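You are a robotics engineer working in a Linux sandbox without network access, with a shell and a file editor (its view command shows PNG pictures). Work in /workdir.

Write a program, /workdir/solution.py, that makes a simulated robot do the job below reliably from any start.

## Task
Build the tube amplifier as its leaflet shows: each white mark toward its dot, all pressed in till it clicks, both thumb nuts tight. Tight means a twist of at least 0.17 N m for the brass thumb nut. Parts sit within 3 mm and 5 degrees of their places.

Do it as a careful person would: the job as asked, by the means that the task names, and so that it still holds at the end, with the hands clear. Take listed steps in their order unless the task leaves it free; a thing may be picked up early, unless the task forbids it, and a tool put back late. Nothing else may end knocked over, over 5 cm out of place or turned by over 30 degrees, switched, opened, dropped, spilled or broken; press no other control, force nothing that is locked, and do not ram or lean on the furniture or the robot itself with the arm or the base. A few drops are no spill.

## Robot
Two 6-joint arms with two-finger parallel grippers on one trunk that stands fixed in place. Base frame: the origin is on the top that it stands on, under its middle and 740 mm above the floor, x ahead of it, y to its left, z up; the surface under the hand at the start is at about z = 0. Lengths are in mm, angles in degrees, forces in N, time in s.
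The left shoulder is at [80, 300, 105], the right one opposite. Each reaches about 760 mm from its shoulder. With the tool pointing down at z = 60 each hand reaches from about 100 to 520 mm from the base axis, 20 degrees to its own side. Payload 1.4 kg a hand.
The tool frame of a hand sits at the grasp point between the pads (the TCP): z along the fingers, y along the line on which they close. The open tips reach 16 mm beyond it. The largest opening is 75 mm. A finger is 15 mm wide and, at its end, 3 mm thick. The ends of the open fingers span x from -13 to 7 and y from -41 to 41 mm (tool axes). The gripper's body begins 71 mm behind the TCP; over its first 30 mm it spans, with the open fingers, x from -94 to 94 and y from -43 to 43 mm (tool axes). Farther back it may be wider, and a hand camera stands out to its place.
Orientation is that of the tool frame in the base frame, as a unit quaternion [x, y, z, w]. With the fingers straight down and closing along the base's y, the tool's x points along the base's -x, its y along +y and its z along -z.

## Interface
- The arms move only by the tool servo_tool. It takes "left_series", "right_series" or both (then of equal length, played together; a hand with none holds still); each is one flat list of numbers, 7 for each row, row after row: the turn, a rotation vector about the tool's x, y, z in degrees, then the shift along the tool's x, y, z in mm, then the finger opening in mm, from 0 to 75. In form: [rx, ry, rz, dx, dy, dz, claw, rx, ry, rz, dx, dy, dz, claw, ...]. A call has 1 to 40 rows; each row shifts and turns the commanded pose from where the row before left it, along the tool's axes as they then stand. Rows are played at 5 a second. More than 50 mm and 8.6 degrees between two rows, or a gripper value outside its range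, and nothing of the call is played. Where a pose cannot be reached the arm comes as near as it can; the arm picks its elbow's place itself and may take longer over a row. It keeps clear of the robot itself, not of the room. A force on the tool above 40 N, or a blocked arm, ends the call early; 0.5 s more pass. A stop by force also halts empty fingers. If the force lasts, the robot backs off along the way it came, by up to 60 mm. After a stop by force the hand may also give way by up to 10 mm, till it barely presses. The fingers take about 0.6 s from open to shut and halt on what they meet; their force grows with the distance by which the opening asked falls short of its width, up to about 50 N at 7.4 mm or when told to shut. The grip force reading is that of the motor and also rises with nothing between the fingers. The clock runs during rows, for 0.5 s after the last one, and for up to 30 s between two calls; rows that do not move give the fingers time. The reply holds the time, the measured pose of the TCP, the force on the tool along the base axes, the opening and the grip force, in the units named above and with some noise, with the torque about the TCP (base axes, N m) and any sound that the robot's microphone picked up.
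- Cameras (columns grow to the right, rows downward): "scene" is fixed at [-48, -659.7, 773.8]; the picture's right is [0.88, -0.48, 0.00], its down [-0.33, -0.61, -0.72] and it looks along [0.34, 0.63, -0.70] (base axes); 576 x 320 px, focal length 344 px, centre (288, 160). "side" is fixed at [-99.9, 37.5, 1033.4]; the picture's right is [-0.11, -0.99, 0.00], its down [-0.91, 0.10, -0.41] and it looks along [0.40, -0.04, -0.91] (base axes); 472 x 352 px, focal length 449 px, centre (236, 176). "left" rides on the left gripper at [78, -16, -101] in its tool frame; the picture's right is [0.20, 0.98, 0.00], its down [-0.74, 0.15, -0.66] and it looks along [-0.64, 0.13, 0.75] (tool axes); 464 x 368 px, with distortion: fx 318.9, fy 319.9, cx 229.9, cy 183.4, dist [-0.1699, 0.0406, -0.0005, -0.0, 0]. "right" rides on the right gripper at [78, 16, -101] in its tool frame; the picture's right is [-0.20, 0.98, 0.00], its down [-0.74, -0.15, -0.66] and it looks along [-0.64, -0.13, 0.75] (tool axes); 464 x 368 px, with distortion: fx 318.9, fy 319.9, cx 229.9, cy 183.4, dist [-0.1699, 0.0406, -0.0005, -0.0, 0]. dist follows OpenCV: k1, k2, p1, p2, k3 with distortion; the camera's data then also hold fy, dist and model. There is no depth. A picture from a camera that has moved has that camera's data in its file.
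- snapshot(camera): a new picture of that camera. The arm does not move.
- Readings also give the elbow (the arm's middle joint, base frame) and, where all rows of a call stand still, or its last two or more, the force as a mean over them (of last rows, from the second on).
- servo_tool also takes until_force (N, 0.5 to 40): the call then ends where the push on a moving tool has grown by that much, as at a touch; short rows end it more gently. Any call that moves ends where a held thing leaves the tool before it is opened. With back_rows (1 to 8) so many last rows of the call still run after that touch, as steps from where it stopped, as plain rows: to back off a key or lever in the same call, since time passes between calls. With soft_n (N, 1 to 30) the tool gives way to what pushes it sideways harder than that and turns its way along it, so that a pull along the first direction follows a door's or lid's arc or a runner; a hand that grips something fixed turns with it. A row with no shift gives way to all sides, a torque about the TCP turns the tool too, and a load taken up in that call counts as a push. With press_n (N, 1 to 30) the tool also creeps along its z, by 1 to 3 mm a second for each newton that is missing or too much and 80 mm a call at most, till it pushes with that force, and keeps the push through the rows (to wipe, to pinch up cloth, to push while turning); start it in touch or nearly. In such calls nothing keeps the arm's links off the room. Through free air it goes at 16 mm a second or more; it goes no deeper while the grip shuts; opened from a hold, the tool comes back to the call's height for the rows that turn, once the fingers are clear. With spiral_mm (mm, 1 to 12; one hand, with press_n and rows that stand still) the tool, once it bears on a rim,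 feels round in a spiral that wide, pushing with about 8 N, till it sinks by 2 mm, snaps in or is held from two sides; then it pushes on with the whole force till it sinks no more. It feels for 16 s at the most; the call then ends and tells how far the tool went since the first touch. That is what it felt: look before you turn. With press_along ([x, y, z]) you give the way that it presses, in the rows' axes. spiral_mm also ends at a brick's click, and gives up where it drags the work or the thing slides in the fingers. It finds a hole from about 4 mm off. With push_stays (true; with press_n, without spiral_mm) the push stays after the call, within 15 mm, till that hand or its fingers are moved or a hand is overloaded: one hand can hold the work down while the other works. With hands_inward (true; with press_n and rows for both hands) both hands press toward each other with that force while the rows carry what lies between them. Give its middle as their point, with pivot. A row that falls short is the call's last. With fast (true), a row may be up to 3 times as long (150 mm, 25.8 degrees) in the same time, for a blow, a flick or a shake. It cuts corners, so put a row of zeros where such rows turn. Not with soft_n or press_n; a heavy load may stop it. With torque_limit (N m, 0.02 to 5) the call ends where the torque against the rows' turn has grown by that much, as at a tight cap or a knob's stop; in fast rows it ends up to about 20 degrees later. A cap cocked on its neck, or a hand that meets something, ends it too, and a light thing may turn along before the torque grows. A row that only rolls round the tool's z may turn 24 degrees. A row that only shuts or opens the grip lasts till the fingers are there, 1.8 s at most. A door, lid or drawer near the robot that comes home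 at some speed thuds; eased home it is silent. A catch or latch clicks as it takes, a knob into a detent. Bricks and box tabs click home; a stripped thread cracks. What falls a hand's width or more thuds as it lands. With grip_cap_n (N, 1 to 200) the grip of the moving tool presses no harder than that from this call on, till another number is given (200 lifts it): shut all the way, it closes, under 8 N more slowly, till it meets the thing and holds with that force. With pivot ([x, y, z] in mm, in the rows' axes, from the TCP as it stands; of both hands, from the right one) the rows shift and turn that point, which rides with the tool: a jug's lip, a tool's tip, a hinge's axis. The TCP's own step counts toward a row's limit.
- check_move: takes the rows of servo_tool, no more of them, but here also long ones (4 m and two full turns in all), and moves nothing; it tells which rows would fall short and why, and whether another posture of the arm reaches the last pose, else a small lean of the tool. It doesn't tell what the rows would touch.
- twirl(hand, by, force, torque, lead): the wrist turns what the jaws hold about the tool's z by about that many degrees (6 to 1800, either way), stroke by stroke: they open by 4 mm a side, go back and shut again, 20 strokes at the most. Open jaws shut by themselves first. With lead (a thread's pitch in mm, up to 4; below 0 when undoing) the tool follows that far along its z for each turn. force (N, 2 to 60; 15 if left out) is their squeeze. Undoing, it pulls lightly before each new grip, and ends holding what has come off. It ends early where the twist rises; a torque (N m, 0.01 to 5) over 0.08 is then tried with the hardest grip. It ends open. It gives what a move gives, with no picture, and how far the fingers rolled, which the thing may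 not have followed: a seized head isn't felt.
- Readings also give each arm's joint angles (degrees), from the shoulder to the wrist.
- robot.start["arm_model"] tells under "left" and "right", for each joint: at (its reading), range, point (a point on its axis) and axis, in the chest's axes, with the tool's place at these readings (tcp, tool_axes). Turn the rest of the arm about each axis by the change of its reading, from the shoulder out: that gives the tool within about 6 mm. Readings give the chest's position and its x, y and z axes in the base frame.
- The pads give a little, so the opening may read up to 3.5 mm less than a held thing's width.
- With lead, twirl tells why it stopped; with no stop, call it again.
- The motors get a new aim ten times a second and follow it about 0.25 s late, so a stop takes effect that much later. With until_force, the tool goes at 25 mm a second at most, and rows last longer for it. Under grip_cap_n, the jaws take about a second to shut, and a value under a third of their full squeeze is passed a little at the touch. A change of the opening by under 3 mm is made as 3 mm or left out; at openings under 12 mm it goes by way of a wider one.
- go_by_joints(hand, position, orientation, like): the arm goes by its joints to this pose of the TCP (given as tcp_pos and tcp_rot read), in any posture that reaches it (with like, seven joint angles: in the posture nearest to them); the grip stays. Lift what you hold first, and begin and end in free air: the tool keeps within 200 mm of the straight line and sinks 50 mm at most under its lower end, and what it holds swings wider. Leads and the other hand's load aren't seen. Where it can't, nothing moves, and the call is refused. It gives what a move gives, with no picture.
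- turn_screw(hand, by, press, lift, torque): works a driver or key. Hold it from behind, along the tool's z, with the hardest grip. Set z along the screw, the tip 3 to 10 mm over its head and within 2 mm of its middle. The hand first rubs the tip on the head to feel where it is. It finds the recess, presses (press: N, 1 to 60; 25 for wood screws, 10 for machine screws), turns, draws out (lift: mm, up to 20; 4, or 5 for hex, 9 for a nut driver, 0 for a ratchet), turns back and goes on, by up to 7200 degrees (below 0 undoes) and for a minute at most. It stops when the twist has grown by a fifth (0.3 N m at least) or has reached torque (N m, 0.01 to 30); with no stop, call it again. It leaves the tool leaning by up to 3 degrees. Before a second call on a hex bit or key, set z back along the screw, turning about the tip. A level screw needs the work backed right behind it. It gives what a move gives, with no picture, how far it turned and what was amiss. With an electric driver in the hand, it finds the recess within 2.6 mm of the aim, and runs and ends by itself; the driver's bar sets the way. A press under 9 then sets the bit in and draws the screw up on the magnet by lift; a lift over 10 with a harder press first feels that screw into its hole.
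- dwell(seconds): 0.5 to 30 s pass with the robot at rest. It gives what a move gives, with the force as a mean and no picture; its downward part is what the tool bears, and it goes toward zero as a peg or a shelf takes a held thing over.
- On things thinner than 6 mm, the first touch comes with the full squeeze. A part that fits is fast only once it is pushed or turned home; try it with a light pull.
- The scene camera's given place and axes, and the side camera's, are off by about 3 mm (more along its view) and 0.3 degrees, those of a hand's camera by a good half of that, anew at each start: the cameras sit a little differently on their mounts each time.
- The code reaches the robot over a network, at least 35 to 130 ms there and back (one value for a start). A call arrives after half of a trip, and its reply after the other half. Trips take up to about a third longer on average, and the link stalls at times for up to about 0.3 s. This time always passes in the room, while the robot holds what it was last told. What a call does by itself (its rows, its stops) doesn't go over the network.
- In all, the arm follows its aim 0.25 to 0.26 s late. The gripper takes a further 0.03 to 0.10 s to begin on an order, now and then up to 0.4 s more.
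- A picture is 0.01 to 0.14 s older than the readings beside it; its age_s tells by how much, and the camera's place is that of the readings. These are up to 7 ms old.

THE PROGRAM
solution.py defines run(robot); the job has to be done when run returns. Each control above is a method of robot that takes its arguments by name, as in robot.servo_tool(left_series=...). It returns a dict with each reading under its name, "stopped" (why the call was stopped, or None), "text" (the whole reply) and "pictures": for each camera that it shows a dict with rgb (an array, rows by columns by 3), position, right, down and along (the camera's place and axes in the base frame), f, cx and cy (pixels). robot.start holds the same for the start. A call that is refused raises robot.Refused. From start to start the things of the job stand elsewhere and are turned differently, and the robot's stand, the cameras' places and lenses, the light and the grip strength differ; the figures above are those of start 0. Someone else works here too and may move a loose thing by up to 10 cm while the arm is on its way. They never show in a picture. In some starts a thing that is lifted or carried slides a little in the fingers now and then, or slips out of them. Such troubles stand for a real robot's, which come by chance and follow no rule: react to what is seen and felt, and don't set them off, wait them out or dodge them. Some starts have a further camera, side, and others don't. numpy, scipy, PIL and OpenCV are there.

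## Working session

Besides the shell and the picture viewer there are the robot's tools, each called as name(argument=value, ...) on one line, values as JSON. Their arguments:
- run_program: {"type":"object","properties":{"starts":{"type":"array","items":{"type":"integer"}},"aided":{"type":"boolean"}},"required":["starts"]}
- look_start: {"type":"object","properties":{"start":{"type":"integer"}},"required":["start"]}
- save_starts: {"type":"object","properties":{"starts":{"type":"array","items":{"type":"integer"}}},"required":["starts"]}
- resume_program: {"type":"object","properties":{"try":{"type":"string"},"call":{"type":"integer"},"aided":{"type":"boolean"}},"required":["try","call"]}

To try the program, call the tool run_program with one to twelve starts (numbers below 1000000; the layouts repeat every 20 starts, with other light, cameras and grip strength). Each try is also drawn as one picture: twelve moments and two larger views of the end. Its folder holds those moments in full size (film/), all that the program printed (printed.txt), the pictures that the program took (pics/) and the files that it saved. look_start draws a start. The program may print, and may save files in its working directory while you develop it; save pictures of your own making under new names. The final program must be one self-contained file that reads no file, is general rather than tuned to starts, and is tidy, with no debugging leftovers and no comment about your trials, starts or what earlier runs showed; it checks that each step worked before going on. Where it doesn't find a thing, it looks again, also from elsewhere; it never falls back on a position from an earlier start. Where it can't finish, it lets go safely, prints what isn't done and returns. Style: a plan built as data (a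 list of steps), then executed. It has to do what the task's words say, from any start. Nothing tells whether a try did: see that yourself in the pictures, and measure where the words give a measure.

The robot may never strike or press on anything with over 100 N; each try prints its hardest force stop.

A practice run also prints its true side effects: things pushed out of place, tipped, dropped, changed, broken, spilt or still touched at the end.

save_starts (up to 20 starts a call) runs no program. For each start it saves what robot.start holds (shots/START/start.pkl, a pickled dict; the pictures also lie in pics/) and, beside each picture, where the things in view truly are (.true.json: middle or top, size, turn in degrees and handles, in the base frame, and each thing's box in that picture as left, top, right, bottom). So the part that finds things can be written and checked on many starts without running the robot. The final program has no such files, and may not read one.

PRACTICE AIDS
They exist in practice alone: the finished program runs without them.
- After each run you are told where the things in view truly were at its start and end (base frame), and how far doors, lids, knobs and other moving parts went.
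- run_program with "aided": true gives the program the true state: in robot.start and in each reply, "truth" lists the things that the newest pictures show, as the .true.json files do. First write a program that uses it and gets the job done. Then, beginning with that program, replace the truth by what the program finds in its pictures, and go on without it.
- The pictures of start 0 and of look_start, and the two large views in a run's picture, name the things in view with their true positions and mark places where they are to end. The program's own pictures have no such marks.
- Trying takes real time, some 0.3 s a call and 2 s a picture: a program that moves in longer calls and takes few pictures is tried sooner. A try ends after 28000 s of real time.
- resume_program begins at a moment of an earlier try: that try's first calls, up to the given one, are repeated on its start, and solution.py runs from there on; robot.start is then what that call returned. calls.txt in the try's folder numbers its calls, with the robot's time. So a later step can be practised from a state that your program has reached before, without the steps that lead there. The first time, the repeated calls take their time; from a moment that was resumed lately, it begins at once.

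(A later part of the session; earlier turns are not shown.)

```bash
cd /workdir; cat src/g_bench.py src/z_run.py dev/hooks.py
```

```text
# ---------------------------------------------------------------- what is on the bench

# Places in the chassis' frame (y to the arm's own side), yaws and leans of calibrating looks.
CALIBRATING_LOOKS = [((-95, 20, 110), 0, 10), ((-55, 10, 105), -50, 14), ((-30, 20, 110), 20, 20),
                     ((-115, 100, 90), -30, 4), ((-125, 200, 130), -45, 10),
                     ((-60, 245, 110), -65, 18)]
# Places in the chassis' frame at which the arms look for parts, with the headings of these looks,
# and further ones for lost parts.
SURVEY_SPOTS = [(-30, 340, 0), (-10, 330, -35), (-10, 250, -35), (-50, 260, 0), (-140, 220, 0),
                (-150, 40, 0)]
FURTHER_SPOTS = [(-250, 90, 0), (-210, 190, -20), (0, 80, 0), (60, 430, 20)]
# The spans, in the chassis' frame, of where a part may get to.
BENCH = ((-330, 175), (-540, 540))
# The leaflets' shelf and their slope as steps: how far behind the chassis' middle, and how high.
SHELF = [(137, 101), (160, 120), (175, 150), (190, 500)]


class Bench:
    """The arms, and what is known of the chassis and the parts."""

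    def __init__(self, robot):
        self.link = Link(robot)
        self.arms = {hand: Arm(self.link, hand) for hand in HANDS}
        self.chassis, self.parts = None, []
        # The parts as they were first seen, those to be looked for, and all that were ever missed.
        self.layout, self.missed, self.misses = [], [], []
        self.doubted = False
        self.asides = itertools.cycle((0, 30, -20, 15, -40, 50))

    def on_chassis(self, x, y, z=0.0):
        return self.chassis @ upright((x, y, z))

    def from_chassis(self, place):
        return carry(inverse(self.chassis), place)

    def standing(self, *ignored):
        held = [arm.part for arm in self.arms.values()]
        return [part for part in self.parts if part not in ignored and part not in held]

    def loose(self, kind):
        """The parts of a kind that are not fitted, from right to left."""
        return sorted((part for part in self.parts if part.kind is kind and not part.fitted),
                      key=lambda part: self.from_chassis(part.place)[1])

    def beneath(self, pose):
        return [part for part in self.standing()
                if np.linalg.norm((part.place - pose[:3, 3])[:2]) < 12]

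    def lacking(self, kind):
        return KIT[kind] - sum(part.kind is kind for part in self.parts)

    def things(self, *ignored, shelf=SHELF):
        """The robot, the chassis, the shelf behind it and the parts, as obstacles."""
        spot = self.on_chassis
        astray = any(part.place[2] > DECK_Z - 4 and not part.fitted for part in ignored)
        blocks = [block(frame((-170, 0, 0)), 500, half=(200, 150)), block(np.eye(4), 70, 55),
                  *(block(frame(arm.base), 110, 50) for arm in self.arms.values()),
                  block(spot(-2, 0), DECK_Z + (-1 if astray else 4), half=(97, 173)),
                  *(block(spot(x + 200, 0), top, half=(200, 2000)) for x, top in shelf)]
        for places, radius, top in ((SOCKETS, SOCKET_R, SOCKET_Z), (COLLARS, COLLAR_R, COLLAR_Z),
                                    (SHAFTS, SHAFT_R, SHAFT_Z), (POSTS, POST_R, POST_Z),
                                    (POSTS, STUD_R, STUD_Z)):
            blocks += [block(spot(*place), DECK_Z + top, radius) for place in places]
        rests = [block(part.pose @ frame((0, y, 0)), BAR.stands, half=(30, 4))
                 for part in self.layout if part.kind is BAR for y in (-100, 100)]
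        return blocks + rests + [part.block for part in self.standing(*ignored)]

    def racks(self):
        holes = [part.place for part in self.layout if part.kind.racked]
        holes = self.from_chassis(np.reshape(holes, (-1, 3)))
        sides = [holes[holes[:, 1] * side > 0, :2] for side in (-1, 1)]
        return [block(self.on_chassis(*(side.min(0) + side.max(0)) / 2), RACK_Z,
                      half=np.ptp(side, axis=0) / 2 + 31) for side in sides if len(side)]

    def supports(self):
        """The table, the mat and the racks."""
        return [block(np.eye(4), 0.0, half=(2000, 2000)),
                block(self.on_chassis(-43, 0), MAT_Z, half=(149, 420))] + self.racks()

    def ground(self, places):
        """The points that lie beneath places, on the supports or on the chassis' sockets."""
        deck = block(self.on_chassis(-2, 0), DECK_Z + 8, half=(95, 171))
        aside, top = beside(places, self.supports() + [deck])
        return np.c_[places[:, :2], ((aside <= 0) * top).max(0)]

    def blocks(self, *ignored):
        """All that a hand has to keep clear of on its way, also the parts not found yet."""
        unseen = [kind.stands + kind.height + 5 for kind in filter(self.lacking, KINDS)]
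        floor = block(np.eye(4), max(unseen, default=MAT_Z), half=(2000, 2000))
        return self.things(*ignored) + self.racks() + [floor]

    def pillars(self, *ignored):
        """All that may hide something."""
        solids = [((0, y), 92, 0, DECK_Z - 2) for y in (-78, -26, 26, 78)]
        solids += [((x, y), 30, 0, DECK_Z - 2) for x in (-64, 60) for y in (-140, 140)]
        solids += [(post, POST_R - 1, DECK_Z, DECK_Z + POST_Z) for post in POSTS]
        return ([(*self.on_chassis(*place)[:2, 3], *size) for place, *size in solids]
                + [part.pillar for part in self.standing(*ignored)])

    def travel(self, arm, goal, *ignored):
        """Takes a hand, with what it holds, to a pose by a free way."""
        if goal is None:
            raise Trouble("a place is out of the %s arm's reach" % arm.name)
        arm.move(*route(arm, goal, hand_and_load(arm), self.blocks(*ignored)), rest=1)
        if arm.lag > 15:
            say('NOTE astray', arm.name, gap(arm.reading, arm.aim), arm.read('contact_force'))
            if np.linalg.norm(arm.read("contact_force")) > 14:
                raise Stopped("something is in the %s hand's way" % arm.name)
            arm.aim = arm.reading
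            arm.move(goal, rest=1)

    def draw_back(self, arm, rise):
        """Lifts a hand, leaning it more where it has to, or by less where it can't."""
        pose = arm.pose
        places = [pose[:3, 3] + UP * rise * share for share in (1.0, 0.7, 0.4, 0.2)]
        up = within_reach(arm, places, yaw_of(pose), lean_of(pose), (5.0, 2.0))
        if up is not None:
            arm.move(up, step=8, rest=1)

    def park(self, arm):
        if not arm.parked and self.chassis is not None:
            self.travel(arm, within_reach(arm, [arm.rest], 0, 12))

    def give_room(self, arm):
        for other in self.arms.values():
            if other is not arm:
                self.park(other)

    def arm_at(self, place):
        return self.arms["left" if self.from_chassis(place)[1] > 0 else "right"]

    def outlook(self, arm, point, heading, distance):
        """A free pose from which the camera sees a point, from about this heading and distance."""
        blocks, points, choices = self.blocks(), hand_points(arm, arm.OPEN), []
        for aside, lean, further, lower in itertools.product(
                range(-90, 91, 15), range(0, 33, 8), (-30, 0, 30, 60, 100), (-8, 0, 7)):
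            sight = turn([0, lower - 25, 0]) @ [0, 0.08 * arm.side, 1] * (distance + further)
            pose = tool_pose((0, 0, 0), heading + aside, lean)
            pose = shifted(pose, point - carry(pose, arm.lens[:3, 3] + sight))
            cost = abs(aside) + abs(further) / 2 + lean / 2 + 3 * abs(lower)
            choices.append((cost, len(choices), pose))
        return next((pose for _, _, pose in sorted(choices) if arm.chain.reaches(pose, 4.0)
                     and room_for(arm, pose, points, blocks) > 18), None)

    def looks(self, arm, points, aside=0.0):
        """Views of those points that an arm can find a place to look at."""
        self.give_room(arm)
        for point in points:
            pose = self.outlook(arm, point, yaw_of(self.chassis) + aside, 250)
            if pose is not None:
                arm.claw = arm.OPEN
                self.travel(arm, pose)
                yield arm.look()

    def first_sight(self, arm):
        """Looks round from high up till the chassis shows."""
        for y, yaw in ((50, -10), (150, -25), (-40, 0), (220, 0), (100, 15)):
            pose = within_reach(arm, [(245, arm.side * y, 220)], arm.side * yaw, 12)
            if pose is not None:
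                arm.move(pose, rest=1)
                view = arm.look()
                fit = find_chassis(view)
                if fit:
                    return view, inverse(view.pose) @ fit.pose
        raise Trouble("the chassis is not to be seen")

    def calibrate(self):
        """Finds the chassis, and learns from it how each arm's readings err."""
        for arm in self.arms.values():
            if self.chassis is None:
                way = (within_reach(arm, [place], 0, lean)
                       for place, lean in ((arm.pose[:3, 3] + (-25, 0, 50), 8), (arm.rest, 12)))
                arm.move(*(pose for pose in way if pose is not None))
            self.park(arm)
        sightings = []
        for arm in self.arms.values():
            sightings.append(self.first_sight(arm))
            for (x, y, z), yaw, lean in CALIBRATING_LOOKS:
                self.chassis, _ = calibrate(self.arms, sightings)
                pose = within_reach(arm, [self.on_chassis(x, arm.side * y, z)[:3, 3]],
                                    yaw_of(self.chassis) + arm.side * yaw, lean)
                if pose is None:
                    continue
                self.travel(arm, pose)
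                view = arm.look()
                fit = find_chassis(view) or track_chassis(view, self.chassis, 3.0)
                if fit:
                    sightings.append((view, inverse(view.pose) @ fit.pose))
            self.park(arm)
        self.chassis, agreeing = calibrate(self.arms, sightings)
        say(self.chassis[:3, 3], yaw_of(self.chassis), agreeing, *[a.chain.errors for a in self.arms.values()])
        if min(map(agreeing.count, HANDS)) < 4:
            raise Trouble("the views of the chassis do not agree")

    def follow_chassis(self):
        """Looks for the chassis anew, and takes it and all that is fitted to be where it shows."""
        for arm in self.arms.values():
            for view in self.looks(arm, [self.on_chassis(-30, 20 * arm.side)[:3, 3]]):
                fit = track_chassis(view, self.chassis, 2.0, self.pillars()) or find_chassis(view)
                if fit:
                    moved = upright([*fit.pose[:2, 3], DECK_Z], yaw_of(fit.pose))
                    say('NOTE chassis', gap(self.chassis, moved))
                    for part in self.parts:
                        if part.fitted:
                            part.pose = moved @ inverse(self.chassis) @ part.pose
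                    self.chassis = moved
                    return

    def is_free(self, part):
        """Whether a part could be here, given all else that is known."""
        kind, middle = part.kind, part.middle[None]
        underside = middle[0, 2] - (kind.girth if part.lying else kind.height / 2)
        aside, top = beside(middle, self.things(part, shelf=()))
        ground, place = self.ground(middle)[0, 2], self.from_chassis(part.middle)
        sunk = not part.lying and underside < min(ground, kind.stands) - 5
        return (all(low < at < high for at, (low, high) in zip(place, BENCH))
                and not sunk and underside < ground + 32
                and not ((aside < 0.6 * kind.girth) & (top > underside + 8)).any())

    def leaning_in(self, view, kind, centre, reach, pillars):
        """The parts of a kind that show leaning in the rack's holes near a centre."""
        holes = [part.place for part in self.layout if part.kind is kind and kind.sunk]
        return [part for hole in holes if np.linalg.norm(hole - centre) < reach + 6
                for part in search_leaning(view, kind, hole, pillars)]

    def standing_in(self, views, kind, level, near, spread):
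        """The parts of a kind, other than the known ones, that these views show on a level."""
        seen, known = [], [part.pillar for part in self.standing() if part.kind is kind]
        for view in views:
            centre = view.at_height(view.centre * [1, 0.65], level) if near is None else near
            where = (kind, np.r_[centre[:2], level], 240 if near is None else 130, self.pillars())
            found = search(view, *where)
            if level == kind.stands:
                found = apart(found + self.leaning_in(view, *where))
            seen += [part for part in found if self.is_free(part)
                     and not hidden(view.eye, 1.3 * part.middle - 0.3 * view.eye, known)]
        return [replace(part, merit=sum(other.merit - 0.45 for other in seen
                                        if np.linalg.norm(other.place - part.place) < spread))
                for part in apart(seen)]

    def lying_in(self, views, kind, near):
        """The parts of a kind that these views show lying."""
        places = carry(self.chassis, grid(*BENCH, (0, 0), spacing=2.5))
        if near is not None:
            places = places[np.linalg.norm((places - near)[:, :2], axis=1) < 200]
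        return filter(self.is_free, search_fallen(views, kind, self.ground(places), self.pillars()))

    def look_closely(self, part):
        """A fallen part as close looks from three sides have it; None if it does not show."""
        kind, pillars = part.kind, self.pillars(part)
        along = part.heading - yaw_of(self.chassis) if part.lying and not part.overturned else 0
        views = [view for aside in (0, 50, -50) for view in self.looks(
            self.arm_at(part.middle), [part.middle], wrap(2 * (along + aside)) / 2)]
        floor = self.ground(part.middle + grid((-25, 25), (-25, 25), (0, 0), spacing=2.5))
        seen = [confirm_fallen(views, guess, pillars) for guess in (part, part.reversed)]
        seen += search_fallen(views, kind, floor, pillars)[:1]
        say('NOTE fallen', kind.name, len(views), [(other.middle.round().tolist(), round(bearing(other.pose[:3, 2])), round(tilt_of(other.pose)), round(float(other.merit), 2)) for other in [part] + seen])
        seen = max(seen, key=lambda other: other.merit)
        if seen.merit <= 0.17 * len(views) or not (seen.lying or kind.solids):
            return None
        if part.lying and not seen.lying:
            x, y, z = self.ground(seen.middle[None])[0]
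            return Part(kind, upright((x, y, min(z, DECK_Z))))
        return seen if seen.lying else part

    def take_stock(self, views, kind, anyhow, near=None):
        """Adds the lacking parts of a kind that these views show as laid out, or else anyhow.

        A squat part looks much the same when it is upside down, so it gets a close look.
        """
        found = [replace(part, merit=part.merit - 0.1 * (level != kind.stands))
                 for level in (kind.levels if anyhow else [kind.stands])
                 for part in self.standing_in(views, kind, level, near, 4 if anyhow else 7)]
< truncated lines 274-286 >
...fter the other, while any part is lacking."""
        for _ in range(rounds):
            if not any(map(self.lacking, KINDS)):
                break
            aside, again, views = next(self.asides), bool(self.parts), []
            for arm in self.arms.values():
                for x, y, heading in SURVEY_SPOTS + FURTHER_SPOTS * again:
                    spot = self.on_chassis(x, arm.side * y, -30)[:3, 3]
                    views += self.looks(arm, [spot], arm.side * (heading + aside))
            for kind in filter(self.lacking, KINDS):
                self.take_stock(views, kind, again)
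            say('NOTE survey', aside, [kind.name for kind in filter(self.lacking, KINDS)])
        if not self.layout:
            self.layout = [replace(part) for part in self.parts
                           if abs(part.place[2] - part.kind.stands) < 6 and not part.lying]
            for part in self.parts:
                part.rank = self.loose(part.kind).index(part)

    def miss(self, part):
        """Notes that a part is not where it was."""
        self.parts.remove(part)
        self.missed.append(part)
        self.misses.append(part)

    def deceives(self, part):
        """Whether such a part has been missed at this place more than once."""
        return sum(other.kind is part.kind and np.linalg.norm(other.middle - part.middle) < 12
                   for other in self.misses) > 1

    def gather(self):
        """Looks for the parts that have gone astray: round where they were, then everywhere."""
        while self.missed:
            part, views = self.missed[-1], []
            for shift, aside in (((0, 0), 25), ((-50, 0), -25), ((30, 60), 0), ((30, -60), 0)):
                if self.lacking(part.kind) and not self.deceives(part):
                    point = np.r_[part.place[:2] + shift, RACK_Z]
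                    views += self.looks(self.arm_at(part.place), [point], aside)
                    if len(views) > 1:
                        self.take_stock(views, part.kind, True, part.place)
            say('NOTE gathered', part.kind.name, part.place, self.lacking(part.kind), self.parts[-1].place)
            self.missed.pop()
        self.survey(1)


# ---------------------------------------------------------------- the plan

@dataclass(frozen=True)
class Step:
    name: str
    action: Callable
    slot: Slot = None

    def take(self, builder):
        self.action(builder, *([self.slot] if self.slot else []))


def fitting(action, *slot, **more):
    slot = Slot(*slot, **more)
    return Step("fit the %s" % slot, action, slot)


# Getting ready, the leaflet's steps in their order, and clearing the hands.
PLAN = [
    Step("calibrate the arms", Builder.calibrate),
    Step("find the parts", Builder.survey),
    *(fitting(Builder.fit, TRANSFORMER, SOCKETS[i], SOCKET_Z, 14.4) for i in (0, 3)),
    *(fitting(Builder.fit, CAPACITOR, SOCKETS[i], SOCKET_Z, 14.4) for i in (2, 1)),
    fitting(Builder.fit, POWER_TUBE, SOCKETS[4], SOCKET_Z, 14.4),
    fitting(Builder.fit, RECTIFIER, SOCKETS[5], SOCKET_Z, 14.4),
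    fitting(Builder.fit, POWER_TUBE, SOCKETS[6], SOCKET_Z, 14.4),
    *(fitting(Builder.fit, SMALL_TUBE, COLLARS[i], 0.0, 12.1, over=5) for i in (2, 0, 1)),
    *(fitting(Builder.fit, SHIELD, COLLARS[i], FLANGE_Z, 12.1, over=36, mate=mate)
      for i, mate in ((2, 1), (1, 0), (0, 2))),
    *(fitting(Builder.fit, KNOB, SHAFTS[i], 1.0, 14.3) for i in (1, 0)),
    fitting(Builder.fit_bar, BAR, (0, 0), POST_Z, STUD_Z - POST_Z),
    *(fitting(Builder.fit_nut, NUT, POSTS[i], POST_Z + BAR.height, 7.0) for i in (1, 0)),
    Step("take the hands clear", Builder.withdraw),
]
ATTEMPTS = 12


def attempt(builder, step, troubled=False):
    """Takes a step, and again after trouble or a fit that broke down. Tells whether it worked."""
    for _ in range(ATTEMPTS):
        try:
            if troubled:
                builder.recover()
            if troubled and step.slot:
                builder.look_again()
            save_state(builder, step.name)
            step.take(builder)
            return True
        except (Trouble, np.linalg.LinAlgError) as trouble:
            print("%s: %s" % (step.name, trouble))
            say('TROUBLE', step.name, trouble); on_trouble(builder)
            troubled = True
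    return False


def run(robot):
    builder = Builder(robot, [step.slot for step in PLAN if step.slot])
    steps = list(PLAN)
    steps = steps[resumed(builder):]  # dev
    while steps and attempt(builder, steps[0]):
        steps.pop(0)
    if steps and attempt(builder, steps[-1], troubled=True):
        steps.pop()
    for step in steps:
        print("not done:", step.name)


# ---- development only
import pickle as _pickle, sys as _sys, time as _time, os as _os
np.set_printoptions(suppress=True, linewidth=220, precision=1)
_LOG = []; _JOINTS = []
_OUT = [None]; _R = [None]
def say(*a):
    if _OUT[0] is None: _OUT[0] = open('out.txt', 'w')
    print('[%d]' % _R[0].n, *a, file=_OUT[0], flush=True)
class _Robot:
    def __init__(s, r): s.r = r; s.start = r.start; s.Refused = r.Refused; s.n = 0; s.truth = r.start.get('truth'); s.calls = open('io.txt', 'w')
    def __getattr__(s, name):
        f = getattr(s.r, name)
        def call(**k):
            try: r = f(**k)
            except s.Refused as e: print('REFUSED', name, e, file=s.calls, flush=True); raise
            s.n += 1
            if r.get('truth'): s.truth = r['truth']
            hs = [h for h in HANDS if h + '_series' in k or k.get('hand') == h]
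            extra = [l for l in r['text'].split('\n') if not l.startswith(('left_', 'right_', 'chest', 't:', 'taken', 'left joints', 'right joints'))]
            for h in hs if name != 'check_move' else []:
                print(s.n, r['t'], name[:5], h, len(k.get(h + '_series', [])) // 7, {a: (np.round(np.array(b, float), 2).tolist()) for a, b in k.items() if 'series' not in a and a != 'hand'}, r[h + '_tcp_pos'], 'F', r[h + '_contact_force'], 'M', r[h + '_wrist_torque'], 'g', r[h + '_opening'], r[h + '_finger_force'], *extra, file=s.calls, flush=True)
            if not hs or name == 'check_move': print(s.n, name, k.get('camera', ''), *extra, file=s.calls, flush=True)
            return r
        return call
_look = Arm.look
def _look2(s):
    v = _look(s); v.n = _R[0].n
    b = _B[0]
    _LOG.append(dict(n=v.n, hand=v.hand, joints=v.joints, opening=v.opening, reading=v.reading, mount=v.mount, pose=v.pose.copy(), rgb=cv2.imencode('.png', v.rgb)[1], truth=_R[0].truth, notes=dict(chassis=b and b.chassis, hold=s.hold, held=s.part and s.part.kind.name, parts=b and [(p.kind.name, p.pose.copy(), p.fitted) for p in b.parts], where=_sys._getframe(1).f_code.co_name + '<' + _sys._getframe(2).f_code.co_name)))
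    v.log = _LOG[-1]['notes']
    return v
Arm.look = _look2
_play = Link.play
def _play2(s, aims, rest=0, **o):
    try: _play(s, aims, rest, **o)
    finally:
        for a, poses in aims.items():
            _JOINTS.append((_R[0].n, a.name, [p.copy() for p in poses], a.aim.copy(), a.joints, a.reading, a.part and a.part.kind.name, _sys._getframe(3).f_code.co_name))
Link.play = _play2
_B = [None]; _init = Bench.__init__
def _init2(s, r): _B[0] = s; _init(s, r)
Bench.__init__ = _init2
def _state(b):
    ix = lambda p: p and b.parts.index(p)
    return dict(bench={k: v for k, v in vars(b).items() if k not in ('link', 'arms', 'parts', 'missed', 'slots', 'layout', 'asides')}, racked=[dict(vars(p), kind=p.kind.name) for p in b.layout], parts=[dict(vars(p), kind=p.kind.name, misfits=()) for p in b.parts],
                arms={h: dict(aim=a.aim, claw=a.claw, lens=a.lens, hold=a.hold, more=dict(taken=a.taken, middle=a.middle, misplaced=a.misplaced), part=ix(a.part), errors=a.chain.errors) for h, a in b.arms.items()})
def save_state(b, tag=''):
    _os.makedirs('state', exist_ok=True); _pickle.dump(_state(b), open('state/%d.pkl' % _R[0].n, 'wb')); say('== state', tag)
PLAN = globals().get("PLAN")
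def resumed(b):
    if _R[0].start['t'] == 0: return 0
    run_, call = open('/workdir/dev/resume.txt').read().split()[:2]; load_state(b, run_, int(call))
    if any(a.part for a in b.arms.values()): b.recover()
    first = next(i for i, s in enumerate(PLAN) if s.slot and not b.part_in(s.slot))
    return first - (first > 2 and PLAN[first - 1].slot.kind is NUT and 'again' in open('/workdir/dev/resume.txt').read())
def on_trouble(b):
    save_state(b, 'trouble'); _R[0].snapshot(camera='scene')
    for a in b.arms.values():
        if np.linalg.norm(a.pose[:3, 3] - a.rest) > 30: a.look()
def load_state(b, run, call):
    import glob
    S = _pickle.load(open(glob.glob('/workdir/runs/%s/state/%d.pkl' % ('%03d_*' % run if isinstance(run, int) else run, call))[0], 'rb')); _R[0].n = call
    K = {k.name: k for k in globals().values() if isinstance(k, Kind)}
    vars(b).update(S['bench']); b.parts = [Part(**{k: v for k, v in dict(p, kind=K[p['kind']]).items() if k in Part.__dataclass_fields__}) for p in S['parts']]
    if 'racked' not in S: S['racked'] = [p for p in _pickle.load(open(sorted(glob.glob('/workdir/runs/%s/state/*.pkl' % run), key=lambda f: int(f.split('/')[-1][:-4]))[0], 'rb'))['parts'] if K[p['kind']].racked]
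    b.layout = [Part(**dict(p, kind=K[p['kind']])) for p in S['racked']]
    for h, a in b.arms.items():
        d = S['arms'][h]; vars(a).update(d.get('more', {})); a.aim, a.claw, a.lens, a.hold, a.chain.errors = d['aim'], d['claw'], d['lens'], d['hold'], d['errors']; a.part = None if d['part'] is None else b.parts[d['part']]
        if 'misplaced' not in d['more']:
            n = np.array([78, -16 * a.side, -101]); e = a.lens[:3, 3] - n; a.chain.errors[15:18] += e; a.lens[:3, 3] = n; a.misplaced = e * [-1, 1, -1]
_run = run
def run(robot):
    t0 = _time.time(); r = _R[0] = _Robot(robot)
    if 'left' not in r.start.get('pictures', {}) or 'right' not in r.start['pictures']:
        r.start = dict(r.start, pictures=_pickle.load(open('/workdir/shots/8/start.pkl', 'rb'))['pictures'])
    try: _run(r)
    except Exception:
        import traceback; say('CRASH', traceback.format_exc())
    finally:
        _pickle.dump(_LOG, open('log.pkl', 'wb')); _pickle.dump(_JOINTS, open('joints.pkl', 'wb')); _pickle.dump(robot.start.get('truth'), open('truth0.pkl', 'wb')); say('real', round(_time.time() - t0), 'cpu', round(_time.process_time()))
def nut_truth(c):
    ts = [t for t in _R[0].truth or [] if 'nut' in t['name'] and np.linalg.norm(np.array(t['centre']) - c) < 30]
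    return ts and (ts[0]['centre'], ts[0]['yaw'], ts[0]['foot_top_z'])
# forced faults, chosen by the start's number
_ST = int(_os.getcwd().split('start')[-1]) if 'start' in _os.getcwd() else -1
_DONE = set()
def _once(key):
    if key in _DONE: return
    _DONE.add(key); raise Trouble('FORCED %s' % (key,))
if _ST // 1000 == 7:      # no hard press in the grip
    _press = Fitter.press
    def _press2(s, arm, home, forces): return _press(s, arm, home, (12,) if arm.part and forces[0] == 14 else forces)
    Fitter.press = _press2
if _ST // 1000 == 8:      # trouble with a part over its slot
    _lower = Hands.lower
    def _lower2(s, arm, home, *a, **k):
        who = _sys._getframe(1).f_code.co_name
        if who == 'insert' and arm.part.kind is RECTIFIER and 'doubt' not in _DONE: s.doubted = True; _DONE.add('doubt')
        if who in ('insert', 'start_nut'): _once(arm.part.kind.name)
        return _lower(s, arm, home, *a, **k)
    Hands.lower = _lower2
    _lb = Guard.lower_bar
    def _lb2(s, homes): _once('bar'); return _lb(s, homes)
    Guard.lower_bar = _lb2
if _ST // 1000 == 9:      # trouble with a part in its slot
    _ins = Fitter.insert
    def _ins2(s, arm, slot, home):
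        r = _ins(s, arm, slot, home); _once(slot.kind.name); return r
    Fitter.insert = _ins2
    _sn = Builder.start_nut
    def _sn2(s, arm, slot): _sn(s, arm, slot); _once('nut')
    Builder.start_nut = _sn2
    _wind = wind
    def wind(*a): _once('wind'); return _wind(*a)
    _pb = Guard.pick_bar
    def _pb2(s, bar):
        _pb(s, bar)
        if 'one' not in _DONE: s.arms['left'].fingers(60, 4); _once('one')
    Guard.pick_bar = _pb2
if _ST // 1000 == 6:      # let parts fall over on purpose
    _rng = np.random.default_rng(_ST); _K = [TRANSFORMER, CAPACITOR, POWER_TUBE, SMALL_TUBE, SHIELD, RECTIFIER, KNOB]
    _KS = [_K[(_ST + i) % 7] for i in (0, 2, 3)]
    ATTEMPTS = 5
    _travel = Bench.travel
    def _travel2(s, arm, goal, *a):
        kind = arm.part and arm.part.kind
        if kind in _KS and kind.name not in _DONE and _sys._getframe(1).f_code.co_name == 'approach':
            _DONE.add(kind.name); poses = [arm.pose]
            for p in route(arm, goal, hand_and_load(arm), s.blocks()): poses += between(poses[-1], p, 10, 5)
            k = int(_rng.uniform(0.02, 0.9) * len(poses)) + 1
            arm.move(*poses[1:k + 1], rest=1); say('NOTE dropped', kind.name, (arm.pose @ arm.hold)[:3, 3])
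            arm.fingers(kind.width + 10, 6); arm.fingers(0, 3); arm.move(*poses[k:], rest=1); return
        return _travel(s, arm, goal, *a)
    Bench.travel = _travel2
    PLAN = [p for p in PLAN if not p.slot or p.slot.kind not in (BAR, NUT)]
    _su = Hands.stand_up
    def _su2(s, part):
        def tr(): return [(t['name'][:8], t['centre'], t['tilt']) for t in _R[0].truth or [] if np.linalg.norm(np.array(t['centre']) - part.middle) < 30]
        _su(s, part); [a.look() for a in s.arms.values() if not a.parked]; say('NOTE stood', part.middle, round(tilt_of(part.pose)), tr())
    Hands.stand_up = _su2
if _ST // 100 == 58 and PLAN:      # wrong first guesses for the shields
    _W = [((2, 0), (1, 1), (0, 2)), ((2, 2), (1, 2), (0, 0)), ((0, 0), (1, 1), (2, 2))][_ST % 3]
    _i = next(i for i, p in enumerate(PLAN) if p.slot and p.slot.kind is SHIELD)
    PLAN[_i:_i + 3] = [fitting(Builder.fit, SHIELD, COLLARS[i], FLANGE_Z, 12.1, over=36, mate=m) for i, m in _W]
if _ST // 100 == 59 and PLAN:      # put parts close to an arm's foot
    def _displace(kind, side, place):
        def act(b):
            part = b.loose(kind)[-1 if side > 0 else 0]
            if kind is SHIELD: part = [p for p in b.loose(kind) if p.rank == (2 if side > 0 else 0)][0]
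            old = part.pose; way = b.best_way(part, upright((*place, MAT_Z), yaw_of(old) - 40 * side * kind.marked * -1), 30, -30)
            if not way.arm: return say('NOTE cannot displace', kind.name, place)
            b.pick(way); b.set_down(way.arm, way.goal); b.park(way.arm); say('NOTE displaced', kind.name, part.place); part.pose = old
        return Step('displace', act)
    _P = [(178, 300), (176, 320), (170, 345), (170, 258)]; _k = (_ST % 20 - 9) + 2 * (_ST % 100 // 20)
    for _name, _st in (('fit the left shield', _displace(SHIELD, 1, _P[_k % 4])), ('fit the left knob', _displace(KNOB, 1, _P[(_k + 1) % 4])), ('fit the right thumb nut', _displace(NUT, -1, (184, -290 - 8 * _k)))):
        PLAN.insert([p.name for p in PLAN].index(_name), _st)
```

```bash
cd /workdir; sed -n 1,400p src/h_hands.py
```

```text
# ---------------------------------------------------------------- taking and fitting parts

# The point between the pads through which a held part's axis runs, and the finger tips' low edge.
PAD, TIP = np.array([1.0, 0.0, 8.0]), np.array([7.0, 0.0, 16.0])
# Shifts (toward the rear, to the left) and turns with which a part that does not go in is tried.
TRIES = [(0, 0, 0), (0, 0, 0), (1.5, 0, 0), (-1.5, 0, 0), (0, 1.3, 2), (0, -1.3, -2), (3, 0, 2),
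         (-3, 0, -2), (1.8, 1.5, -3), (-1.8, -1.5, 3), (1.8, -1.5, 0), (-1.8, 1.5, 0)]
# The forces in N with which a part is pressed till it clicks.
FORCES = (14, 18, 22, 26, 30, 34, 38)
# How far a finger goes to push a fallen part out of a corner.
PUSH = 45.0
# Places in the chassis' frame where a part may be set down for a new grasp.
STAGES = [(-150, 0, 0), (-150, 45, 0), (-150, -45, 0), (-230, 50, 0), (-230, -50, 0),
          *((x, y, 0) for x in (-90, -150) for y in (230, -230, 300, -300))]


@dataclass(frozen=True)
class Slot:
    """Where a part belongs, in the chassis' frame."""
    kind: Kind
    place: tuple
    seat: float                     # the height of the part when it is home
    rim: float                      # how much higher it stands when it is caught on the rim
    over: float = 0.0               # how much higher still it has to come in
    mate: int = None                # the rank to try first, if only one part of the kind clicks

    def __str__(self):
        side = "left " if self.place[1] > 0 else "right " if self.place[1] < 0 else "middle "
        return side * (KIT[self.kind] > 1) + self.kind.name


@dataclass
class Way:
    """How a part is to be carried: the hand's pose in the part's frame, and where the part ends."""
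    cost: float
    arm: Arm = None
    part: Part = None
    grasp: np.ndarray = None
    goal: np.ndarray = None
    spin: float = 0.0               # by how much a squat part is taken to be turned


def grasp_of(kind, yaw, lean):
    """A hand's pose in the frame of the part that it holds."""
    return tool_pose(UP * kind.grip, yaw, lean) @ frame(-PAD)


def squared_up(kind, hold):
    """A part's pose in the hand once the pads have centred it."""
    axis = hold[:3, 2] * [1, 0, 1]
    rotation = turn(np.degrees(np.cross(hold[:3, 2], axis / np.linalg.norm(axis)))) @ hold[:3, :3]
    if kind.square:
        rotation = rotation @ turn(UP * ((bearing(rotation[1]) + 45) % 90 - 45))
    middle = carry(hold, UP * kind.grip) * [1, 0, 1]
    return frame(middle - rotation[:, 2] * kind.grip, rotation)


def fit_held(view, kind, hold, pillars=()):
    """A held part as the picture has it, near the pose that it had in the hand."""
    pose, across = view.tool @ hold, view.tool[:3, 1]
    axes = np.array([np.cross(across, pose[:3, 2]), across, pose[:3, 2]])
    swing = np.radians(np.cross(np.eye(3), pose[:3, 2] * kind.grip)).T
    spread = np.array([1.2, 2.0, 1.2, 0.5, 1.2, 1.0 if kind.square else 3.0])
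    whiten = np.block([[axes, axes @ swing], [np.zeros((3, 3)), axes]]) / spread[:, None]
    depth = np.r_[unit(pose[:3, 3] - view.eye), 0, 0, 0] / (0.025 * kind.height)
    return fit_part(view, kind.lifted, pose, np.vstack([whiten, depth]), pillars)


def slid_holds(view, kind, hold, count=5):
    """The likeliest poses in the hand of a part that has slid and swung between the pads."""
    shape = kind.lifted.body(carry(inverse(view.tool @ hold), view.eye), 4.0)
    slides = grid((-15, 15), (0, 0), (-15, 24), spacing=1.0)
    middle, found = frame(carry(hold, UP * kind.grip)), []
    unlikely = 0.02 * np.abs(slides @ hold[:3, :2]).sum(1) + 0.002 * np.abs(slides @ hold[:3, 2])
    for swing in range(-30, 31, 3):
        swung = nudged(middle, np.array([0, 0, 0, 0, swing, 0])) @ inverse(middle) @ hold
        ends = (carry(swung, shape[:, :3] + step * shape[:, 3:]) for step in (0, 0.5))
        points, onward = (carry(view.tool, end + slides[:, None]) for end in ends)
        doubts = unlikely + 0.003 * abs(swing)
        scores = matches(view, points, onward) - doubts
        best = scores.argmax()
        found.append((scores[best], shifted(swung, slides[best]), doubts[best]))
    return [entry[1:] for entry in sorted(found, key=lambda entry: -entry[0])[:count]]


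class Hands(Bench):
    """Takes parts and sets them down."""

    def __init__(self, robot, slots):
        super().__init__(robot)
        self.slots = slots
        # The grasp that was last attempted, and the poses at which a hand has had trouble.
        self.attempted, self.shunned = np.eye(4), []

    def part_in(self, slot):
        return next((part for part in self.beneath(self.on_chassis(*slot.place))
                     if part.kind is slot.kind and part.fitted), None)

    def parts_for(self, slot):
        """The loose parts that may go into a slot, from the most promising one on."""
        parts = self.loose(slot.kind)
        if self.lacking(slot.kind):
            raise Trouble("a %s is not to be found" % slot.kind.name)
        if slot.mate is not None:
            return [min(parts, key=lambda part: (
                slot in part.misfits, part.rank != slot.mate, part.rank is not None))]
        rank = sum(other.kind is slot.kind and other.place[1] < slot.place[1]
                   and not self.part_in(other) for other in self.slots)
        return sorted(parts, key=lambda part: abs(parts.index(part) - rank))

    def awkwardness(self, arm, pose, opening, rise, blocks):
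        """How awkward it is for a hand to be at this pose, and to come and go from above."""
        x, y, _ = self.from_chassis(pose[:3, 3])
        if (y * arm.side < (-90 if x > -110 else -160) or not arm.chain.reaches(pose, 4.0)
                or not arm.chain.reaches(shifted(pose, UP * rise))):
            return np.inf
        room = room_for(arm, pose, hand_points(arm, opening), blocks)
        shun = sum(np.exp(-np.sum((gap(pose, other) / np.repeat([50, 15], 3)) ** 2))
                   for other in self.shunned)
        return np.inf if room < 3 else 0.25 * max(0.0, 12.0 - room) ** 2 + 4 * shun

    def strain(self, arm, pose, point):
        """How far the wrist is wound by pressing down at a point."""
        joints = arm.chain.joints_for(pose)
        wound = arm.chain.wound(joints, point - pose[:3, 3], -35.0 * UP)
        return np.linalg.norm(wound[3:]) if arm.chain.margin(joints + wound) > 1 else np.inf

    def askew(self, pose):
        return wrap(yaw_of(pose) - yaw_of(self.chassis))

    def choose_grasp(self, arm, part, home, rise, least_lean=6):
        """The easiest way for an arm to bring a part to a pose, coming in from rise above it."""
        kind, blocks = part.kind, self.things(part, *self.beneath(home)) + self.racks()
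        spin = 0.0 if kind.marked else -self.askew(part.pose)
        start, best = upright(part.place, yaw_of(part.pose) + spin), Way(np.inf)
        yaws = np.arange(-180, 180, 90 if kind.square else 10)
        for lean in range(least_lean, 46, 4):
            takes, gives = np.full((2, len(yaws)), np.inf)
            for (costs, pose, up), (i, yaw) in itertools.product(
                    ((takes, start, 35), (gives, home, rise)), enumerate(yaws)):
                hand = pose @ grasp_of(kind, yaw, lean)
                aside = abs(self.askew(hand))
                if aside < 99 and (costs is takes or np.isfinite(takes).any()):
                    costs[i] = (((aside / 40) ** 2 + bool(kind.stripe) * (aside / 30) ** 4) / 2
                                + self.awkwardness(arm, hand, kind.width + 16, up, blocks))
                if costs is gives and np.isfinite(costs[i]):
                    costs[i] += self.strain(arm, hand, home[:3, 3])
            for (i, take), (j, give) in itertools.product(enumerate(takes), enumerate(gives)):
                if (i == j or not kind.marked) and take + give < best.cost:
                    best = Way(take + give, arm, part, grasp_of(kind, yaws[i] + spin, lean),
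                               home @ upright((0, 0, 0), yaws[j] - yaws[i] - spin))
        return best

    def best_way(self, part, *goal):
        ways = (self.choose_grasp(arm, part, *goal) for arm in self.arms.values())
        return min(ways, key=lambda way: way.cost)

    def stages(self, part):
        """The free poses at which a part can be stood, with its mark turned more to the front."""
        kind, others = part.kind, self.things(part)
        places = [other.place for other in self.layout if other.kind is kind and kind.racked]
        places += list(self.ground(carry(self.chassis, STAGES)) + UP * kind.spigot)
        places = [place for place in places
                  if beside(place[None], others)[0].min() > kind.radius + 8]
        return [upright(place, yaw_of(self.chassis) + share * self.askew(part.pose))
                for share in ((0, 0.5) if kind.marked else (0,)) for place in places]

    def restage(self, part, *goal):
        """Moves a part to a place from which a hand can bring it to its goal.

        Close to the foot of an arm, it takes a hand that leans back.
        """
        for least_lean, stage in itertools.product((6, -30), self.stages(part)):
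            way, pose = self.best_way(part, stage, 30, least_lean), part.pose
            if way.arm:
                part.pose = way.goal
                onward, part.pose = self.best_way(part, *goal), pose
                if onward.arm:
                    self.pick(way)
                    self.set_down(way.arm, way.goal)
                    return
        self.miss(part)
        raise Trouble("there is no way to hold the %s" % part.kind.name)

    def open_poses(self, part, tilt):
        """Poses at a tilt, on the mat or on the table between the arms, for which there is room."""
        kind, blocks, poses = part.kind, self.things(part) + self.racks(), []
        mat = grid((-180, 60), (-390, 390), (0, 0), spacing=30)
        table = grid((-250, -220), (-150, 150), (0, 0), spacing=30)
        places = carry(self.chassis, np.vstack([mat, table]))
        for place, heading in itertools.product(self.ground(places), range(0, 360, 30)):
            pose = toppled(kind, place, heading, tilt)
            hull = carry(pose, kind.hull())
            levels = self.ground(hull)[:, 2]
            if levels.max() == levels.min() <= MAT_Z and beside(hull, blocks)[0].min() > 8:
                rise = kind.resting(tilt) if tilt else kind.height / 2 + kind.spigot
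                poses.append(shifted(pose, UP * rise))
        return poses

    def handy(self, part, pose):
        """Whether a hand could take a part that stood at a pose's place."""
        kind, blocks = part.kind, self.things(part)
        hand = upright(pose[:3, 3], yaw_of(self.chassis)) @ grasp_of(kind, 0, 14)
        return any(self.awkwardness(arm, hand, kind.width + 16, 35, blocks) < 10
                   for arm in self.arms.values())

    def cramp(self, arm, pose, opening, blocks):
        """How awkward a pose is for a hand that comes close to the ground."""
        if not -39 < lean_of(pose) < 69 or abs(self.askew(pose)) > 140:
            return np.inf
        points = hand_points(arm, opening)
        sag = 0.05 * np.linalg.norm((points - TIP)[:, [0, 2]], axis=1, keepdims=True)
        if clearance(carry(pose, points) - UP * sag, self.supports()) < 1:
            return np.inf
        cost = self.awkwardness(arm, pose, opening, 35, blocks)
        if np.isfinite(cost):
            cost += np.sum(((arm.chain.solve(pose) - arm.chain.home) / 50) ** 2)
            cost += 10 * (not arm.chain.reaches(pose, 10.0))
        return cost

    def fallen_grasps(self, part, pose, leans, *ignored):
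        """The ways to take a part from where it would lie, with the hand at these leans."""
        kind, blocks, ways = part.kind, self.things(part, *ignored), []
        alongs = (-3, -7, -10) if kind.solids else (0, 12, -12)
        for arm, side, lean, along in itertools.product(self.arms.values(), (1, -1), leans, alongs):
            grasp = grasp_of(kind, 90 - 90 * side, lean + side * tilt_of(pose))
            grasp = frame((min(0.0, kind.girth - 12.5), 0, along)) @ grasp
            cost = self.cramp(arm, pose @ grasp, kind.width + 16, blocks) + abs(along) / 2
            ways.append(Way(cost, arm, part, grasp))
        return [way for way in ways if np.isfinite(way.cost)]

    def beds(self, part, tilt):
        """The open poses at a tilt from which a hand can take a part on, with the costs of that."""
        poses = self.open_poses(part, tilt)
        if tilt < 45:
            return [(0, pose) for pose in poses if self.handy(part, pose)]
        return [(way.cost, pose) for pose in poses for way in self.fallen_grasps(part, pose, [-34])
                if lean_of(way.grasp) > 0]

    def easiest(self, ways, goals):
        """The easiest of the ways, carried on to one of the goals, which come with their costs."""
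        best = Way(np.inf)
        for way in sorted(ways, key=lambda way: way.cost):
            opening, blocks = way.part.kind.width + 16, self.things(way.part)
            for cost, goal in goals:
                cost += way.cost
                if cost < best.cost:
                    cost += self.cramp(way.arm, goal @ way.grasp, opening, blocks)
                    best = replace(way, cost=cost, goal=goal) if cost < best.cost else best
        return best

    def takes(self, part, *ignored):
        """The ways to take a fallen part square, and those to pinch a squat one askew."""
        leans = range(-38, 47, 4)
        return (self.fallen_grasps(part, part.pose, leans, *ignored),
                [replace(way, spin=spin) for spin in range(30, 180, 30) if part.kind.solids
                 for way in self.fallen_grasps(part, part.spun(spin), leans, *ignored)])

    def way_up(self, part):
        """The way to stand a fallen part up; or else to lay it so that there is one.

        A squat part is let go of before it has quite come round, and tips the rest of the way.
        Where it can't be held square, it is pinched askew and laid in the open.
        """
        kind, (square, askew) = part.kind, self.takes(part)
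        if part.overturned:
            choices = [(square + askew, kind.falls[0] + 15), (square + askew, 180)]
        else:
            choices = [(square, 25 * bool(kind.solids)), (square, kind.falls[0]),
                       (askew, tilt_of(part.pose))]
        found = (self.easiest(ways, self.beds(part, tilt)) for ways, tilt in choices if ways)
        return next((way for way in found if way.arm), None)

    def neighbours(self, fallen, reach):
        """The loose parts that stand near a fallen one, the nearest first."""
        def distance(part):
            return np.linalg.norm((part.place - fallen.middle)[:2])

        return sorted((part for part in self.standing() if distance(part) < reach
                       and not (part.fitted or part.lying or part.kind is BAR)), key=distance)

    def blockers(self, fallen):
        """The neighbours without which a hand would get round a fallen part."""
        near = self.neighbours(fallen, 130)
        alone = [part for part in near if any(self.takes(fallen, part))]
        return alone + near * any(self.takes(fallen, *near))

    def make_room(self, fallen, parts):
        """The way to take one of these parts away from a fallen one; or None."""
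        ways = (self.best_way(part, stage, 30) for part in parts for stage in self.stages(part)
                if np.linalg.norm(stage[:2, 3] - fallen.middle[:2]) > 130)
        return next((way for way in ways if way.arm), None)

    def pushes(self, part):
        """Shifts toward places where a hand could take a fallen part, from the nearest one on."""
        kind, tilt, hull = part.kind, tilt_of(part.pose), carry(part.pose, part.kind.hull())
        walls = [wall for wall in self.things(part) + self.racks() if wall[-1] > part.middle[2] - 5]
        loose = [other for other in self.standing() if not other.fitted]
        shifts = {heading: turn(UP * (yaw_of(self.chassis) + heading))[:, 0] * PUSH
                  for heading in range(0, 360, 15)}

        def room(shift):
            return beside(hull + shift, walls)[0].min()

        for count in range(1, 5):
            shifts = {heading: shift for heading, shift in shifts.items() if all(
                room(share * shift) > min(room(0.0), 5.0) - 2 for share in np.arange(0, count, 0.2))}
            for heading in sorted(shifts, key=lambda heading: -room(count * shifts[heading])):
                middle = self.ground(part.middle[None] + count * shifts[heading])[0]
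                there = Part(kind, toppled(kind, middle + UP * kind.resting(tilt), part.heading, tilt))
                if -28 < there.top - part.top < 5 and any(self.takes(there, *loose)):
                    yield shifts.pop(heading)

    def way_out(self, part, shift):
        """The way to push a fallen part by a shift with the tips of the shut fingers."""
        kind, arm, best = part.kind, self.arm_at(part.middle), Way(np.inf)
        blocks, ahead = self.things(part), unit(shift)
        edges = [(*rack[:-2], 6.0, RACK_Z) for rack in self.racks()]
        for depth, yaw, lean in itertools.product(
                (kind.girth, 0.7 * kind.girth, 6.0), range(-90, 91, 15), range(6, 47, 10)):
            pose = tool_pose([*part.middle[:2], part.top - depth], yaw_of(self.chassis) + yaw, lean)
            pose = pose @ frame(-TIP - (0, arm.middle, 0))
            points = carry(pose, hand_points(arm, 0))
            back = next((back for back in np.arange(kind.girth, 70, 2)
                         if clearance(points - back * ahead, [part.block]) > 2), 70)
            steps = np.linspace(0 * shift, shift, 10) - back * ahead
            cost = 2 * (kind.girth - depth) + back / 2
            if (back < 70 and cost < best.cost
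                    and all(clearance(points + step, blocks + edges) > 1.5 for step in steps)):
                cost += max(self.cramp(arm, shifted(pose, step), 0, blocks) for step in steps[::9])
                grasp = inverse(part.pose) @ shifted(pose, steps[0])
                best = min(best, Way(cost, arm, part, grasp, shifted(part.pose, shift)),
                           key=lambda way: way.cost)
        return best

    def push_out(self, part):
        """Pushes a fallen part on its way out of a corner. Tells whether there is such a way."""
        ways = (self.way_out(part, shift) for shift in itertools.islice(self.pushes(part), 8))
        way = next((way for way in ways if way.arm), None)
        if way is None:
            return False
        arm, start, end = way.arm, part.pose @ way.grasp, way.goal @ way.grasp
        say('NOTE push', part.kind.name, arm.name, round(way.cost, 1), part.middle, start[:3, 3], end[:3, 3], round(yaw_of(start)), round(lean_of(start)))
        self.give_room(arm)
        self.attempted, arm.claw = start, 0.0
        self.travel(arm, shifted(start, UP * 30))
        arm.settle(shifted(start, UP * 12), 1.2, 3)
        for pose in [start, *between(start, end, 12.0, 6.0)]:
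            arm.nudge(gap(arm.pose, pose) * [1, 1, 0.8, 0.6, 0.6, 0.6], step=3)
            say('  pushed', gap(pose, arm.pose), arm.read('contact_force'))
            if np.linalg.norm(gap(arm.pose, pose)[:3]) > 9:
                raise Trouble("the fallen %s does not give way" % part.kind.name)
        part.pose = way.goal
        self.draw_back(arm, 35)
        return True

    def stand_up(self, part):
        """Takes a close look at a fallen part, and stands it up or gets it ready for that."""
        seen = self.look_closely(part)
        if seen is None:
            self.miss(part)
            raise Trouble("the fallen %s is not where it was" % part.kind.name)
        if not seen.lying:
            part.pose = seen.pose
            return
        kind, tilt = part.kind, tilt_of(seen.pose)
        fall = min(kind.falls if kind.solids else [90], key=lambda fall: abs(fall - tilt))
        flat = self.ground(seen.middle[None])[0] + UP * kind.resting(fall)
        rests = abs(tilt - fall) < 8 + 6 * bool(kind.solids) and seen.middle[2] < flat[2] + 5
        part.pose = toppled(kind, flat, seen.heading, fall) if rests else seen.pose
        way = self.way_up(part) or self.make_room(part, self.blockers(part))
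        if way is None and self.push_out(part):
            return
        way = way or self.make_room(part, self.neighbours(part, 90))
        if way is None:
            raise Trouble("there is no way to hold the fallen %s" % kind.name)
        self.pick(way)
        self.set_down(way.arm, way.goal)
        if way.part is part and tilt_of(way.goal) < 45:
            foot = self.ground(way.goal[None, :3, 3])[0]
            part.pose = upright(foot + UP * part.kind.spigot, yaw_of(way.goal))

    def find_mark(self, part):
        """Looks round a part for its mark; one that does not show is taken to be at its back."""
        for aside in (0, 60, -60):
            for view in self.looks(self.arm_at(part.place), [part.middle], aside):
                if self.sight_part(view, part, 15) and part.turned:
                    return
        part.pose = upright(part.place, yaw_of(self.chassis) + 180)

    def fetch(self, slot, rise, least_lean=6):
        """Takes a part for a slot, after standing it up, turning or moving it if need be."""
        goal = (self.on_chassis(*slot.place, slot.seat), rise, least_lean)
        for _ in range(10):
            fallen = [part for part in self.standing()
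                      if part.lying and (part.kind is slot.kind or part.middle[2] > DECK_Z)]
            if fallen:
                self.stand_up(fallen[0])
                continue
            parts = self.parts_for(slot)
```

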